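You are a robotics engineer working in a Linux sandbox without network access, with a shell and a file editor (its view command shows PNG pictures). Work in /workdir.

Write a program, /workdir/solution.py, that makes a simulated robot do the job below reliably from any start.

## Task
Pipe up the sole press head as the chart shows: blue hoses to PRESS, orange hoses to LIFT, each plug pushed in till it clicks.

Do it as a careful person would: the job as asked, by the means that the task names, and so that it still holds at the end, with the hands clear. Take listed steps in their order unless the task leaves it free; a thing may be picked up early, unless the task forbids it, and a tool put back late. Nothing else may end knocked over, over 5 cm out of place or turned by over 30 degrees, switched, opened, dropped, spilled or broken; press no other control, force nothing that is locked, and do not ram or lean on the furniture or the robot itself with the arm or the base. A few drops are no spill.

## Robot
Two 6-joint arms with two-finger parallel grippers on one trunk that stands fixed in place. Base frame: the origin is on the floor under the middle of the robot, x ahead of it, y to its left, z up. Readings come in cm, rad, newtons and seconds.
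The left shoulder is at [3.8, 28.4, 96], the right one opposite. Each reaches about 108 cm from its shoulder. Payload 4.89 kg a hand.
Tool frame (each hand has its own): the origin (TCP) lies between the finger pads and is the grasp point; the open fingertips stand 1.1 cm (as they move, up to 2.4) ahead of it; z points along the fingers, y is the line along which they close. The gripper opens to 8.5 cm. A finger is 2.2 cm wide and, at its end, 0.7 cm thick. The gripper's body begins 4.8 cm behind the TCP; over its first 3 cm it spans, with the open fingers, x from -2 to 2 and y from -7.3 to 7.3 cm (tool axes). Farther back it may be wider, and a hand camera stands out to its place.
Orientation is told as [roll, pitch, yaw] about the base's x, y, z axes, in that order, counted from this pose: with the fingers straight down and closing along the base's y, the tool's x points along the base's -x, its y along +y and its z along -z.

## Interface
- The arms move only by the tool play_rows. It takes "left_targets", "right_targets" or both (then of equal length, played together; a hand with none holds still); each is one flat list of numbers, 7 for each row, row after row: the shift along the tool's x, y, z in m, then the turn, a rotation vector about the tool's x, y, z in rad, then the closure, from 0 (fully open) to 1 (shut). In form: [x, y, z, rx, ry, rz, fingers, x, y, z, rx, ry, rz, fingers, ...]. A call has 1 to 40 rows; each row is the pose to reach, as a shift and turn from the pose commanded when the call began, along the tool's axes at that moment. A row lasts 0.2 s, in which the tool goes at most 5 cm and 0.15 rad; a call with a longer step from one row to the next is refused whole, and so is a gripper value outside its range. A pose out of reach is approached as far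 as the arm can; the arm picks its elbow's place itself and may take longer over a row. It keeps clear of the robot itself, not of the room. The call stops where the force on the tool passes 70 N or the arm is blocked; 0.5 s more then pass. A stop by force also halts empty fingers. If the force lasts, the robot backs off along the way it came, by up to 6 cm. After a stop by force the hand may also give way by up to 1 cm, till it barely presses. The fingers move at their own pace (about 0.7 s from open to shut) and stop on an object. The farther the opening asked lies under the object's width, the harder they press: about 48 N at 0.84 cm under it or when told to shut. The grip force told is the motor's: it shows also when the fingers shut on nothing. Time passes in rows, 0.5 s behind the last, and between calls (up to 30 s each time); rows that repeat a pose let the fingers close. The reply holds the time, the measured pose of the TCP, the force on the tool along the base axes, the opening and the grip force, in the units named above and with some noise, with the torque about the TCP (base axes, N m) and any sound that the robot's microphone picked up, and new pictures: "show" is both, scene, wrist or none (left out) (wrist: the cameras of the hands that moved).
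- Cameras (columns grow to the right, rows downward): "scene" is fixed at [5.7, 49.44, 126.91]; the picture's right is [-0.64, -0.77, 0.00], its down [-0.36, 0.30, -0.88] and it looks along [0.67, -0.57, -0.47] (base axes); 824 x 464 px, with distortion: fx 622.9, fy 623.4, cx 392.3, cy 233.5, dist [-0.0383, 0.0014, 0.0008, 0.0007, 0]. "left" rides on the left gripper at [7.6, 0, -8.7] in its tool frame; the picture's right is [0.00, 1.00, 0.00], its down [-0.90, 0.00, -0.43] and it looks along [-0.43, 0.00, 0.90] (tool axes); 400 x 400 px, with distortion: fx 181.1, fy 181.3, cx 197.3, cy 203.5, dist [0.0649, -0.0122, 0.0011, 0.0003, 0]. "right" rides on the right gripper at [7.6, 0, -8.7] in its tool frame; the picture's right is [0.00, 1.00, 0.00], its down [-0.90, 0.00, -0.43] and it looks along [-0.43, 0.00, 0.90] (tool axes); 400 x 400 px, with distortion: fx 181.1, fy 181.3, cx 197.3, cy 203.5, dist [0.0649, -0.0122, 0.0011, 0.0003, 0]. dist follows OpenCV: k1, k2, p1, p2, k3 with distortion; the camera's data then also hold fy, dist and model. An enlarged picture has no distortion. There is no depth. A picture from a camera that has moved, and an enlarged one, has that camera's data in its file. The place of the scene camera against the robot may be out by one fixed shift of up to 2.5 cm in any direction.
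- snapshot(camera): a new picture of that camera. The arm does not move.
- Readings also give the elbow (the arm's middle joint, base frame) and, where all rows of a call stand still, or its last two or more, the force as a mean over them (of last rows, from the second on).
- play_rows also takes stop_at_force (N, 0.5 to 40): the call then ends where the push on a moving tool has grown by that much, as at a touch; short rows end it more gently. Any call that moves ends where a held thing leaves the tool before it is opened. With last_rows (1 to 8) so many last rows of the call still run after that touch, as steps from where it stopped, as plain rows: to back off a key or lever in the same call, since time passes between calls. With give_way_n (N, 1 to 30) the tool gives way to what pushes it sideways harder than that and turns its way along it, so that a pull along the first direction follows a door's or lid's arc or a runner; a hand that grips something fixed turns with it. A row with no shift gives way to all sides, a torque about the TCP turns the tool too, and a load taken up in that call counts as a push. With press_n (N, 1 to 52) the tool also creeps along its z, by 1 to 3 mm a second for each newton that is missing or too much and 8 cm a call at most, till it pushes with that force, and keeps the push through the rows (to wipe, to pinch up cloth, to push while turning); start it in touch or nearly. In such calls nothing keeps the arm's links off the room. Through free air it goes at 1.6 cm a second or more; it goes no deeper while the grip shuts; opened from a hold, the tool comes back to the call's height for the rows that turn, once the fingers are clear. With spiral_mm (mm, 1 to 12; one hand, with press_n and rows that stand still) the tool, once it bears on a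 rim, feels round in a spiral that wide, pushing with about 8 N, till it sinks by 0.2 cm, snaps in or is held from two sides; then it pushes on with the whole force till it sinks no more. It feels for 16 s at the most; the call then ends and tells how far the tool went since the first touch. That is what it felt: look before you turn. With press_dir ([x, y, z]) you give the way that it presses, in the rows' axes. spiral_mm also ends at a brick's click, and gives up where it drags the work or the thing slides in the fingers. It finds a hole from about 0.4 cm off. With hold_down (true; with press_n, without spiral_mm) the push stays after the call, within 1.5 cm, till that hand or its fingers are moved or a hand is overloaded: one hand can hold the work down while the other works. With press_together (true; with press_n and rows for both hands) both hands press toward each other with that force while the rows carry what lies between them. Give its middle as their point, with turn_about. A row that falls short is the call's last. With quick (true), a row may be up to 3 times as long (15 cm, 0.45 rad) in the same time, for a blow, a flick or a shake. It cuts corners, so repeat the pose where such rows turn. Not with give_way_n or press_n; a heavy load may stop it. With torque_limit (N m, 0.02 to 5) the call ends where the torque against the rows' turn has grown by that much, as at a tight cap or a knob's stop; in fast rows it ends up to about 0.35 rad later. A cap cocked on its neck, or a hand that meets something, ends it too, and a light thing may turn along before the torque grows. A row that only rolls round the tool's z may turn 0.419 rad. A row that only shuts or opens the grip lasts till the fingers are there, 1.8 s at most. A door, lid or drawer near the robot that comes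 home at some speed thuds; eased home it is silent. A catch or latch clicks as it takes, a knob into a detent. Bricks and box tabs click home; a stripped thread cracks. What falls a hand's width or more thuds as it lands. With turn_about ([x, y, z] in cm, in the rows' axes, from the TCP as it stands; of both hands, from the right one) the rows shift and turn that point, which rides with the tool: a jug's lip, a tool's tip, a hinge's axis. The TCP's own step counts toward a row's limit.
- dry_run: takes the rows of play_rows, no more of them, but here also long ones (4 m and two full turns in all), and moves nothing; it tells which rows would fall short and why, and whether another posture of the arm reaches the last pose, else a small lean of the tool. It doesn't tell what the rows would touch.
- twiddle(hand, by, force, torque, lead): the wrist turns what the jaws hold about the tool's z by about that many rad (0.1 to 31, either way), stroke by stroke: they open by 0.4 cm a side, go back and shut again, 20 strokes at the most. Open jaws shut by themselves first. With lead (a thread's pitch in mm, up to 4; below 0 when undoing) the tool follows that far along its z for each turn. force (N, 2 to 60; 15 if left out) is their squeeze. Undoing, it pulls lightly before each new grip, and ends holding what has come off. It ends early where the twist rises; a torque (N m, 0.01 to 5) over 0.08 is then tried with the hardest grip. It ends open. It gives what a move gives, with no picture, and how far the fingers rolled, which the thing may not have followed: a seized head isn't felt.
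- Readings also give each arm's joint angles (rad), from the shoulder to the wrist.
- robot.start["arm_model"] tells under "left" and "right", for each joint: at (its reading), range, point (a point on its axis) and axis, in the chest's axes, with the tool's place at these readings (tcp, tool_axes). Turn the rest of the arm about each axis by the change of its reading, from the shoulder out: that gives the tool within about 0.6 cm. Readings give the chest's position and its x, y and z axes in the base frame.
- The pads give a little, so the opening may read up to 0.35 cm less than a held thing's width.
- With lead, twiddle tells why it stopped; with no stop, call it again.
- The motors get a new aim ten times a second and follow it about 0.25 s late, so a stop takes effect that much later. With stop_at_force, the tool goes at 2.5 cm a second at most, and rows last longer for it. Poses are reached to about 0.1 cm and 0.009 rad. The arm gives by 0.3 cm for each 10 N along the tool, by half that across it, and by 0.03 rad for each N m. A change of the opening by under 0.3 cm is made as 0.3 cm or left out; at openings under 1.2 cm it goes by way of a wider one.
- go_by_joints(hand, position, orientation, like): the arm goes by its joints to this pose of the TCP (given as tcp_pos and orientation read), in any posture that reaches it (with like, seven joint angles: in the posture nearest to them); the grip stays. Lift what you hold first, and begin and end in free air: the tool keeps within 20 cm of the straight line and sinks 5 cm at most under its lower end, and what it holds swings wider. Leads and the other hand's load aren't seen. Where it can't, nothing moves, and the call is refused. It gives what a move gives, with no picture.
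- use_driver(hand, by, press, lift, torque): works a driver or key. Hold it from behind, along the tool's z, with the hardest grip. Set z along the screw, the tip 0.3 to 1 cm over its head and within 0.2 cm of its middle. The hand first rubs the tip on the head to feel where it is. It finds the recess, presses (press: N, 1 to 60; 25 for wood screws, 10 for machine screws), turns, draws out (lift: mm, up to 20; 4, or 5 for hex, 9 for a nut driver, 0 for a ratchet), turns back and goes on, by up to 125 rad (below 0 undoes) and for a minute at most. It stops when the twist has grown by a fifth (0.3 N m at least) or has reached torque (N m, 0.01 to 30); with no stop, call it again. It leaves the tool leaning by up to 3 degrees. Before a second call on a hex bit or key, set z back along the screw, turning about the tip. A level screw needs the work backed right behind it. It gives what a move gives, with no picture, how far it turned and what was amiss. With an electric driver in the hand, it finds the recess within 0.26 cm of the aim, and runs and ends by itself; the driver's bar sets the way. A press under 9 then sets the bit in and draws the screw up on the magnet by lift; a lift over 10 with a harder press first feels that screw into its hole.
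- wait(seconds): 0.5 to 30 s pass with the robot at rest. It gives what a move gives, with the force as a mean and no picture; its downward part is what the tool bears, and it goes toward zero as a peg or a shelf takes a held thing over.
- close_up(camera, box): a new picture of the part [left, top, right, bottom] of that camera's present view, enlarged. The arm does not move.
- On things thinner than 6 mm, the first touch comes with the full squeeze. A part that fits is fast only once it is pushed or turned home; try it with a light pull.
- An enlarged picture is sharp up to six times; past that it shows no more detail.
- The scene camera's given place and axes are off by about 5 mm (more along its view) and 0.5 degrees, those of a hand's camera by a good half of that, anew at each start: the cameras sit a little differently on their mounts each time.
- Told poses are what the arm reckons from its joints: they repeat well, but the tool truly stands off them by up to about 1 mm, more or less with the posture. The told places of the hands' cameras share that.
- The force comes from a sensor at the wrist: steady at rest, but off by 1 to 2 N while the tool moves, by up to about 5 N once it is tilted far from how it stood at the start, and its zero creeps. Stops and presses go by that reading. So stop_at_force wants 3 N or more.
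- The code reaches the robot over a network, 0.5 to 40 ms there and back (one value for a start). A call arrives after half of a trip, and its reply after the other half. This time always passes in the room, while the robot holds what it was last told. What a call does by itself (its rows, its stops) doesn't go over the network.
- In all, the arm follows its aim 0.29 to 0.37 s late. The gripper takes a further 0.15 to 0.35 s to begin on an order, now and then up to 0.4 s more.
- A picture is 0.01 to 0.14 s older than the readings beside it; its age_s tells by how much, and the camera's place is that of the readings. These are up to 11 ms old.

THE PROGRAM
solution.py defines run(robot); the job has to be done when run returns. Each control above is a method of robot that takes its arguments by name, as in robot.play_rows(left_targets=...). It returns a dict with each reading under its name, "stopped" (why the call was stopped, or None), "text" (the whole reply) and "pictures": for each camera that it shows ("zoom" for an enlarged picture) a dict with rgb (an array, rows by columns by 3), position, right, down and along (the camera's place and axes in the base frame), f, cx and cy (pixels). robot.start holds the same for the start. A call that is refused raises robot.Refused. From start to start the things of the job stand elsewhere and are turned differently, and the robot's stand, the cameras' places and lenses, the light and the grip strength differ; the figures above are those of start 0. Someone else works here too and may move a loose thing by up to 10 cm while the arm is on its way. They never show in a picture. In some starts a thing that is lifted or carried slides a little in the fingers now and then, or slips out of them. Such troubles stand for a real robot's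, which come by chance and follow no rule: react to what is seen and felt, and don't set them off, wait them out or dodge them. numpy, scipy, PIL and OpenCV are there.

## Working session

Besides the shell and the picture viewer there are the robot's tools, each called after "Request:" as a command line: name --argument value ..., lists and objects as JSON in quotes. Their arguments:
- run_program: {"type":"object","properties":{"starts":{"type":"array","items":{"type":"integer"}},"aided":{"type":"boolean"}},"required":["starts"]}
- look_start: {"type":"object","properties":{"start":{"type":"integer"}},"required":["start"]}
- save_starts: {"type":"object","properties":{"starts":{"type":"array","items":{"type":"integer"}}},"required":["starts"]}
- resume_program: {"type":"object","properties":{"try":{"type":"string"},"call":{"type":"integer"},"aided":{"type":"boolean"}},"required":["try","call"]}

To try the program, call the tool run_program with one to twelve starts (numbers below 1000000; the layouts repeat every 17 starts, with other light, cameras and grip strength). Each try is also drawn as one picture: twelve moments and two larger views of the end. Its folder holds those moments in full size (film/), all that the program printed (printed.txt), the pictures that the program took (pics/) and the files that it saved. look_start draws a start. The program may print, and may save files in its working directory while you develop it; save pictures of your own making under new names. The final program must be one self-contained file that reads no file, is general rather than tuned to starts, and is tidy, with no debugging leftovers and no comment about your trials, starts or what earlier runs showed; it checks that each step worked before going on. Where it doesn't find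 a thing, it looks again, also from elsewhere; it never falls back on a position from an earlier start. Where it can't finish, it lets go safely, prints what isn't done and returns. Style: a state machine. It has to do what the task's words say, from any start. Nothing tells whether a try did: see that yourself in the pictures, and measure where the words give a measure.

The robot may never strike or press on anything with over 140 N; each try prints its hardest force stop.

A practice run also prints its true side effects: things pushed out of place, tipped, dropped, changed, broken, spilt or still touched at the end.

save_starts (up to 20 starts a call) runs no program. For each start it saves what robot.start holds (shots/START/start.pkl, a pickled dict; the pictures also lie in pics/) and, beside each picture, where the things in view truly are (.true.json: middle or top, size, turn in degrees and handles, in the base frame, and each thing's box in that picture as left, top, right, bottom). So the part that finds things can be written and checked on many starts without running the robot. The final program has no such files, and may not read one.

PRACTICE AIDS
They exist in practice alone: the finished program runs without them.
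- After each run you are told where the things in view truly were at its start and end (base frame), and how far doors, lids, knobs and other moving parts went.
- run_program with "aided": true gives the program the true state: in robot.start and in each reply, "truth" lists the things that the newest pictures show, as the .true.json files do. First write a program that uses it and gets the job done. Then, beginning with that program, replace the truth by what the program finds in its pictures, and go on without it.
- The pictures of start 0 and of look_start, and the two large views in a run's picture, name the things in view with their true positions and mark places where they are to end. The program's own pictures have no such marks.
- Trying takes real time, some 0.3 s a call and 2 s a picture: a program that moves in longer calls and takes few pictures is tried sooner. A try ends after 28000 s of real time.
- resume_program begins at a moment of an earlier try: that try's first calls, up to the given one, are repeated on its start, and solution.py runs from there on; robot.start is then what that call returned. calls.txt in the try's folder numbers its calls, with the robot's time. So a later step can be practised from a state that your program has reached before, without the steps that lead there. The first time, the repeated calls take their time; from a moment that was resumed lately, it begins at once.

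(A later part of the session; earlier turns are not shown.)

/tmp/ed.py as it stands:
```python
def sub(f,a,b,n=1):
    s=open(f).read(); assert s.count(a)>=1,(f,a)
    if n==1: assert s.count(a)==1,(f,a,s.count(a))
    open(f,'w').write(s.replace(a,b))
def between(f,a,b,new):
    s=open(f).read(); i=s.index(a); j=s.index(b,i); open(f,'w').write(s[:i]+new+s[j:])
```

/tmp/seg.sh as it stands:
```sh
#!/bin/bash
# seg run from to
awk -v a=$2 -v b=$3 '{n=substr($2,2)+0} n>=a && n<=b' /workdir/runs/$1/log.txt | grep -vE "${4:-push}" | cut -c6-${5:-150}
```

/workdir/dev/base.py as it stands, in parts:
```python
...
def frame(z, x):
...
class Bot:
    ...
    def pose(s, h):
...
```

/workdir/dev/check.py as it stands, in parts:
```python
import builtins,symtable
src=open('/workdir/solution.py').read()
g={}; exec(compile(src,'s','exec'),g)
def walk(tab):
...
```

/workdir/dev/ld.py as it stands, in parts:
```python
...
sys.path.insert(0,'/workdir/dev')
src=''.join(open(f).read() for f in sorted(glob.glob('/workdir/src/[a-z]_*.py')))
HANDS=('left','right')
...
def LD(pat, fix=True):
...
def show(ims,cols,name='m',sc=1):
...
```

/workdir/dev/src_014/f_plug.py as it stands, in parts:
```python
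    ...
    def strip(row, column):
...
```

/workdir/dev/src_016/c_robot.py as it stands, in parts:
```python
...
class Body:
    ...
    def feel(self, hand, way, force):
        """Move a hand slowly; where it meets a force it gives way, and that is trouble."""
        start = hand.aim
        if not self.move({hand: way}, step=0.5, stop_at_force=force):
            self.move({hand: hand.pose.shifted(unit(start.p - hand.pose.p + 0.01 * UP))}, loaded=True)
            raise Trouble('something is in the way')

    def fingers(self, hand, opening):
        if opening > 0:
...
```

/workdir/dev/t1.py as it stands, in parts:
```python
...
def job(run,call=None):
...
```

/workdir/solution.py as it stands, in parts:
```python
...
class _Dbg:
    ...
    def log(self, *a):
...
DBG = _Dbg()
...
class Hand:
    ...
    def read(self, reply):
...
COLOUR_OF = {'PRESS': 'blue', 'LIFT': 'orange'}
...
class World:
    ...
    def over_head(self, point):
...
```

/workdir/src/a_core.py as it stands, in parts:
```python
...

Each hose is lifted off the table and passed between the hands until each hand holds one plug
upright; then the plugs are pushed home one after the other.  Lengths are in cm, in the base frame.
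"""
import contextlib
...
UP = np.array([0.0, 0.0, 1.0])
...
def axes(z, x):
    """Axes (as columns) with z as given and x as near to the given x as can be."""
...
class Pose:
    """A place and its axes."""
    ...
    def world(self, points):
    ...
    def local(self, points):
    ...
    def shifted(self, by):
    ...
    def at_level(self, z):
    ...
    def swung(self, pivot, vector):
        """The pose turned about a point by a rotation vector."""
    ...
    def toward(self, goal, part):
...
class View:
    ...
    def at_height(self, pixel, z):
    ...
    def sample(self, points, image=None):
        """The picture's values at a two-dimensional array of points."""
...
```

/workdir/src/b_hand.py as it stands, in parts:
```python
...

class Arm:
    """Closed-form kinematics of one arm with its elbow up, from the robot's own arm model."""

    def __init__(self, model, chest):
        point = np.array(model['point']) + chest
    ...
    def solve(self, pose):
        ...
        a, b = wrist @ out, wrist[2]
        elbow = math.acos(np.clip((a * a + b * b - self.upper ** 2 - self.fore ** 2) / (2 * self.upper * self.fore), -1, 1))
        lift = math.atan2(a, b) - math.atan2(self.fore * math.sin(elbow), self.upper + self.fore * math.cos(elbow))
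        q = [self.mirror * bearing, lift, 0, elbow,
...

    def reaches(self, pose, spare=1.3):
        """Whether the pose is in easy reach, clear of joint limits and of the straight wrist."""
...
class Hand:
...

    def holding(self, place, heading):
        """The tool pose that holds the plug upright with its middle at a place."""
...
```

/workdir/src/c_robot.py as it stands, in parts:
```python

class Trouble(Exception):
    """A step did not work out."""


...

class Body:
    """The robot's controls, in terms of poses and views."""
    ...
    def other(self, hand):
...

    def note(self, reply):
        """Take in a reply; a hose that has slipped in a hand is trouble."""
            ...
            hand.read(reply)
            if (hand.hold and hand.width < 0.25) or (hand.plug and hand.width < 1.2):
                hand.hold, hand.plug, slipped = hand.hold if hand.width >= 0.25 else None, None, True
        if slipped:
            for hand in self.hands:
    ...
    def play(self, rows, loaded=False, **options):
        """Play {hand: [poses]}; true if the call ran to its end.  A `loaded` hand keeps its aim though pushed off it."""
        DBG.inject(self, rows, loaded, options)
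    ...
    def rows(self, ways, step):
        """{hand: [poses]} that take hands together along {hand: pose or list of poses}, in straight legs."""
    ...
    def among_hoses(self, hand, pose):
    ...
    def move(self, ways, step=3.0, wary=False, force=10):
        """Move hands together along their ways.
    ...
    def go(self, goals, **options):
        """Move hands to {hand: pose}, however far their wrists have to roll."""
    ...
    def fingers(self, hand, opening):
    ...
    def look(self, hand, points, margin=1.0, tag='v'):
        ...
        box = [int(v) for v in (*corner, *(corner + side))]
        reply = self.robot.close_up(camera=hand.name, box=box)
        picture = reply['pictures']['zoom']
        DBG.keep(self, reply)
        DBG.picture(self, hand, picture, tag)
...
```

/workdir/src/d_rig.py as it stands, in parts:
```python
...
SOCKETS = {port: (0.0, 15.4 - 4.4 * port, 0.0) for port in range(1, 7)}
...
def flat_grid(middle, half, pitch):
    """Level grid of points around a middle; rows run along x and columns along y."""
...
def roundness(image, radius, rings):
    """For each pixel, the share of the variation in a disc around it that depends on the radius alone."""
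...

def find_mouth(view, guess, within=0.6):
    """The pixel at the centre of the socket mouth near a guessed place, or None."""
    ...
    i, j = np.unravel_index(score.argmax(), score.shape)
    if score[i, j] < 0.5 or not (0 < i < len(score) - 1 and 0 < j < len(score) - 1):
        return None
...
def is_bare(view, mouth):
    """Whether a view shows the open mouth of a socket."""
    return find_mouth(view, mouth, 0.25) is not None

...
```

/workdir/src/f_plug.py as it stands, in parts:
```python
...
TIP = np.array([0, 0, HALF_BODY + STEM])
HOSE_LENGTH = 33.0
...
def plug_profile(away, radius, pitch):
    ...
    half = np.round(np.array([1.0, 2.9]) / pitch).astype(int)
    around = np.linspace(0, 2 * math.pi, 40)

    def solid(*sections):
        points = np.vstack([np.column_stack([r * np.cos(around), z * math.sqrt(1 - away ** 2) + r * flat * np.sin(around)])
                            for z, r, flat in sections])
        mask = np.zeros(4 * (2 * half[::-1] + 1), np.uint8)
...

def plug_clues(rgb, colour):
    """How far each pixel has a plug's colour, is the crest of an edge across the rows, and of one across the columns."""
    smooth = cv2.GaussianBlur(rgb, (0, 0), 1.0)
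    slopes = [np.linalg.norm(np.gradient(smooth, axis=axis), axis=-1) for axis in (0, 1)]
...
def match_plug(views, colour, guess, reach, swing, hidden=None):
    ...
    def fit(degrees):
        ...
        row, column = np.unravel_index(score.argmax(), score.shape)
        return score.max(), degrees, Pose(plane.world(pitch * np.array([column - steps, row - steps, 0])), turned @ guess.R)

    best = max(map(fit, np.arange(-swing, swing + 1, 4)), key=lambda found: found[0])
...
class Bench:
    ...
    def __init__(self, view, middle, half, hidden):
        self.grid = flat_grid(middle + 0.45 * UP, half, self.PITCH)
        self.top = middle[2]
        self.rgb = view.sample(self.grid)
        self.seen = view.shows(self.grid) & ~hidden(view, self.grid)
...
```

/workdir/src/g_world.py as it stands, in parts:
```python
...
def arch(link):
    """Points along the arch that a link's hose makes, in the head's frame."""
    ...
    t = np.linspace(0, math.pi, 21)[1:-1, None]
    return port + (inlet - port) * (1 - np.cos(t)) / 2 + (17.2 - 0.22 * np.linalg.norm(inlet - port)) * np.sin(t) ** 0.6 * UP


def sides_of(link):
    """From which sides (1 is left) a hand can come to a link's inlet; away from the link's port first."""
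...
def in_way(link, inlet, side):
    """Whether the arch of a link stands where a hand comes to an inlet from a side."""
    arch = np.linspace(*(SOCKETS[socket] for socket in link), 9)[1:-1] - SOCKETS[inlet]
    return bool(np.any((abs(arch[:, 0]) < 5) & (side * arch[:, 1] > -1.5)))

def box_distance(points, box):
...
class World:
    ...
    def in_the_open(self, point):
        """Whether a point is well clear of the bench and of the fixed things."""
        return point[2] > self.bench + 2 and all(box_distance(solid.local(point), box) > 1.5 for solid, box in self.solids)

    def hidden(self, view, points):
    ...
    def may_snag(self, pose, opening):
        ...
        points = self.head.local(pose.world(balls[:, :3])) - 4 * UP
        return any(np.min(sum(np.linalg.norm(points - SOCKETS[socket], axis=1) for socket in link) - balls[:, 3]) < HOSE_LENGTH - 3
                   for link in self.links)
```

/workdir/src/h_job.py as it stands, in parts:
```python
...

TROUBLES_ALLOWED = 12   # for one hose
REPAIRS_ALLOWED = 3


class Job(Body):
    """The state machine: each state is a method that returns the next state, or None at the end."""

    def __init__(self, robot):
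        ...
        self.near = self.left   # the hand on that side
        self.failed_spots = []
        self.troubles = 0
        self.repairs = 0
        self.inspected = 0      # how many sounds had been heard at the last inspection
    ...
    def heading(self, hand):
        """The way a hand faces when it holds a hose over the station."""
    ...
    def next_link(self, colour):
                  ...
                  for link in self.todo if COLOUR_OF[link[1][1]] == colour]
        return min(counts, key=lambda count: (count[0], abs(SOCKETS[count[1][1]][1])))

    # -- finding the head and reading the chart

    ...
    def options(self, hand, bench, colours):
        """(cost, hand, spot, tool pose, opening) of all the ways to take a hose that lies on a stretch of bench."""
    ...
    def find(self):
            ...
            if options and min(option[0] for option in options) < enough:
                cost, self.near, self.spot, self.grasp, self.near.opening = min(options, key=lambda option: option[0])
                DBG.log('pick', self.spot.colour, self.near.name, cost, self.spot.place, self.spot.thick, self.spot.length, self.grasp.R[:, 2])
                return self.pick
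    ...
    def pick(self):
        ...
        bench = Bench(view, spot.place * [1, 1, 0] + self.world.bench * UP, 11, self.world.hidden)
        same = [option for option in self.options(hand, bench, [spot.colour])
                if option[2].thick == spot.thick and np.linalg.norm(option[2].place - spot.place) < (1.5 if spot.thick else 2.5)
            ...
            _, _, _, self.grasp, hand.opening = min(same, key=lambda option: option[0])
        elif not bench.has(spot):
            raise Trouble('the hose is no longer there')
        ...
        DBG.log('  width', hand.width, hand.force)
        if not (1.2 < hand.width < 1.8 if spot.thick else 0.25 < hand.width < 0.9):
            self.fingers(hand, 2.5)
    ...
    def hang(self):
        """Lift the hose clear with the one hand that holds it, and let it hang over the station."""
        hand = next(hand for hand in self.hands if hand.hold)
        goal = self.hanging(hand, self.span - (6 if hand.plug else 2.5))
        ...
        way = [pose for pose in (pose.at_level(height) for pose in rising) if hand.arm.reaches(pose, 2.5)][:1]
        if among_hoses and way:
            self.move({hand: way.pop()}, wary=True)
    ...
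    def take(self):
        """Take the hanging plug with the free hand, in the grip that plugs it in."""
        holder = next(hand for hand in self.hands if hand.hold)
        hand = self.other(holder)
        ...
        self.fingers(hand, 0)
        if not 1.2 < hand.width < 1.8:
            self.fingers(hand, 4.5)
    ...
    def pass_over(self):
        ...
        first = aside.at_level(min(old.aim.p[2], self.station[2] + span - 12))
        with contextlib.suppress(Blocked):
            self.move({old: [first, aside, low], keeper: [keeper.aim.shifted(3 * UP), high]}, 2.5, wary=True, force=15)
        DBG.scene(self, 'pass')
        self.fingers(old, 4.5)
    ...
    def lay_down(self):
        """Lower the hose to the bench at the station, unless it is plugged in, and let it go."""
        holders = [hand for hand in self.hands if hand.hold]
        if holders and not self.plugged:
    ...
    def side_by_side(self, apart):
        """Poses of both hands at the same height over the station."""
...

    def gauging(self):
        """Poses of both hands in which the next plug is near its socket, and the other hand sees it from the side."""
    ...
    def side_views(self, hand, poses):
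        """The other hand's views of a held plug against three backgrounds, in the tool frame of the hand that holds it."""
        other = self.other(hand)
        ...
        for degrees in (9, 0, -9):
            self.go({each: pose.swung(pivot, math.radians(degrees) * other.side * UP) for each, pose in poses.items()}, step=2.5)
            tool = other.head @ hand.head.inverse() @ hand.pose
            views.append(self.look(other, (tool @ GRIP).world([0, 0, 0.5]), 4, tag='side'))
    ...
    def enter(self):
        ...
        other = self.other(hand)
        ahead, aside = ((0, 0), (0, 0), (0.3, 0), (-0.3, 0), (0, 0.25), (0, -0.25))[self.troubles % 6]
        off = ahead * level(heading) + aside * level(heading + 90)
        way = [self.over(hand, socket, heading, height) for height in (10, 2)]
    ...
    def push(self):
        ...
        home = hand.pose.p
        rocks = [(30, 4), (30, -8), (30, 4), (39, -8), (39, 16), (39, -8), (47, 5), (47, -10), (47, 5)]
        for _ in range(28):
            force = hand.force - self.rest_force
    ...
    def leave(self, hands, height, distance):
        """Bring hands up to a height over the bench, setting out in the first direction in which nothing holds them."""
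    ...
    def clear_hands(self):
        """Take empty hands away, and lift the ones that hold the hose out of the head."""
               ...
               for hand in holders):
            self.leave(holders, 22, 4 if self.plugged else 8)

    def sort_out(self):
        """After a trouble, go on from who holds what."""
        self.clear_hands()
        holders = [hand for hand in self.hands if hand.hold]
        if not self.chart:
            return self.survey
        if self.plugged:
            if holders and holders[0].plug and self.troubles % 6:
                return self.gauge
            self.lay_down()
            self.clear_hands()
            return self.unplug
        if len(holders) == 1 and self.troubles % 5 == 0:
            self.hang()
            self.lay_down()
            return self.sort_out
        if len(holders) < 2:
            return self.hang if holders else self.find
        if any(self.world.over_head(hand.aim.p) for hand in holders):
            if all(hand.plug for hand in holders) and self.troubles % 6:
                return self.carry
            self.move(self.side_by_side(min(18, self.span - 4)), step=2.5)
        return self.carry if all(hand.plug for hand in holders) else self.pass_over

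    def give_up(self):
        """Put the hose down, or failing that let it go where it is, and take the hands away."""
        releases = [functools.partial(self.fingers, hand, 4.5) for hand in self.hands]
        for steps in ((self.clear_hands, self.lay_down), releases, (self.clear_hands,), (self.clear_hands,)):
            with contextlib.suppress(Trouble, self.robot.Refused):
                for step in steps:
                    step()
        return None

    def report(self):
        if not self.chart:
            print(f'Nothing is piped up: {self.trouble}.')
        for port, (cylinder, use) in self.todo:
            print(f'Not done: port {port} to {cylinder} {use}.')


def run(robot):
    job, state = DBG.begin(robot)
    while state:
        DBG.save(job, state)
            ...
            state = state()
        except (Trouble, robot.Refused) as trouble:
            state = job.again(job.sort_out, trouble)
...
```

Request:
resume_program --try "runs/019_start132" --call 291

```text
start 132: the program ran to its end; ended at 825 s after 128 calls; force stops 0; side effects: air blue3 a on the floor; air blue3 b on the floor; picture: runs/021_start132/film.png
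truly, at the start (base frame, cm): blue air hose middle [66.1, 32.4, 74.4]; blue hose plug middle [64.3, 21.9, 74.7], turned -115.0 degrees; blue hose plug middle [69.3, 22.2, 74.7], turned -40.0 degrees; blue air hose middle [75.6, -30.5, 74.4]; blue hose plug middle [73.6, -20.0, 74.7], turned -84.0 degrees; blue hose plug middle [78.7, -20.2, 74.7], turned -88.0 degrees; orange air hose middle [76.3, 37.1, 74.4]; orange hose plug middle [74.5, 26.5, 74.7], turned -35.0 degrees; orange hose plug middle [79.5, 26.9, 74.7], turned -129.0 degrees; blue air hose middle [82.4, 31.1, 74.4]; blue hose plug middle [83.2, 20.1, 74.7], turned 42.0 degrees; blue hose plug middle [87.5, 22.7, 74.7], turned -123.0 degrees; orange air hose middle [70.6, -40.0, 74.5]; orange hose plug middle [71.8, -28.5, 74.7], turned 51.0 degrees; orange hose plug middle [77.3, -32.5, 74.7], turned -110.0 degrees; orange air hose middle [89.8, -29.8, 74.4]
truly, at the end (base frame, cm): blue air hose middle [74.3, 6.1, 90.7]; blue hose plug middle [68.5, 6.6, 80.7], turned 109.0 degrees; blue hose plug middle [77.5, 0.0, 82.3], turned -58.0 degrees; blue air hose middle [75.6, -30.5, 74.4]; blue hose plug middle [73.6, -20.0, 74.7], turned -84.0 degrees; blue hose plug middle [78.7, -20.2, 74.7], turned -88.0 degrees; orange air hose middle [74.3, 24.6, 76.2]; orange hose plug middle [74.7, 33.5, 74.8], turned 134.0 degrees; orange hose plug middle [70.8, 33.5, 74.7], turned 175.0 degrees; blue air hose middle [55.8, 46.5, 0.5]; blue hose plug middle [44.3, 39.6, 0.7], turned -15.0 degrees; blue hose plug middle [65.7, 38.7, 0.8], turned 82.0 degrees; orange air hose middle [70.6, -40.0, 74.5]; orange hose plug middle [71.8, -28.5, 74.7], turned 51.0 degrees; orange hose plug middle [77.3,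 -32.5, 74.7], turned -110.0 degrees; orange air hose middle [77.2, -4.9, 90.5]
Not done: port 1 to A PRESS.
Not done: port 3 to A LIFT.
Not done: port 4 to C PRESS.
Not done: port 6 to C LIFT.
```

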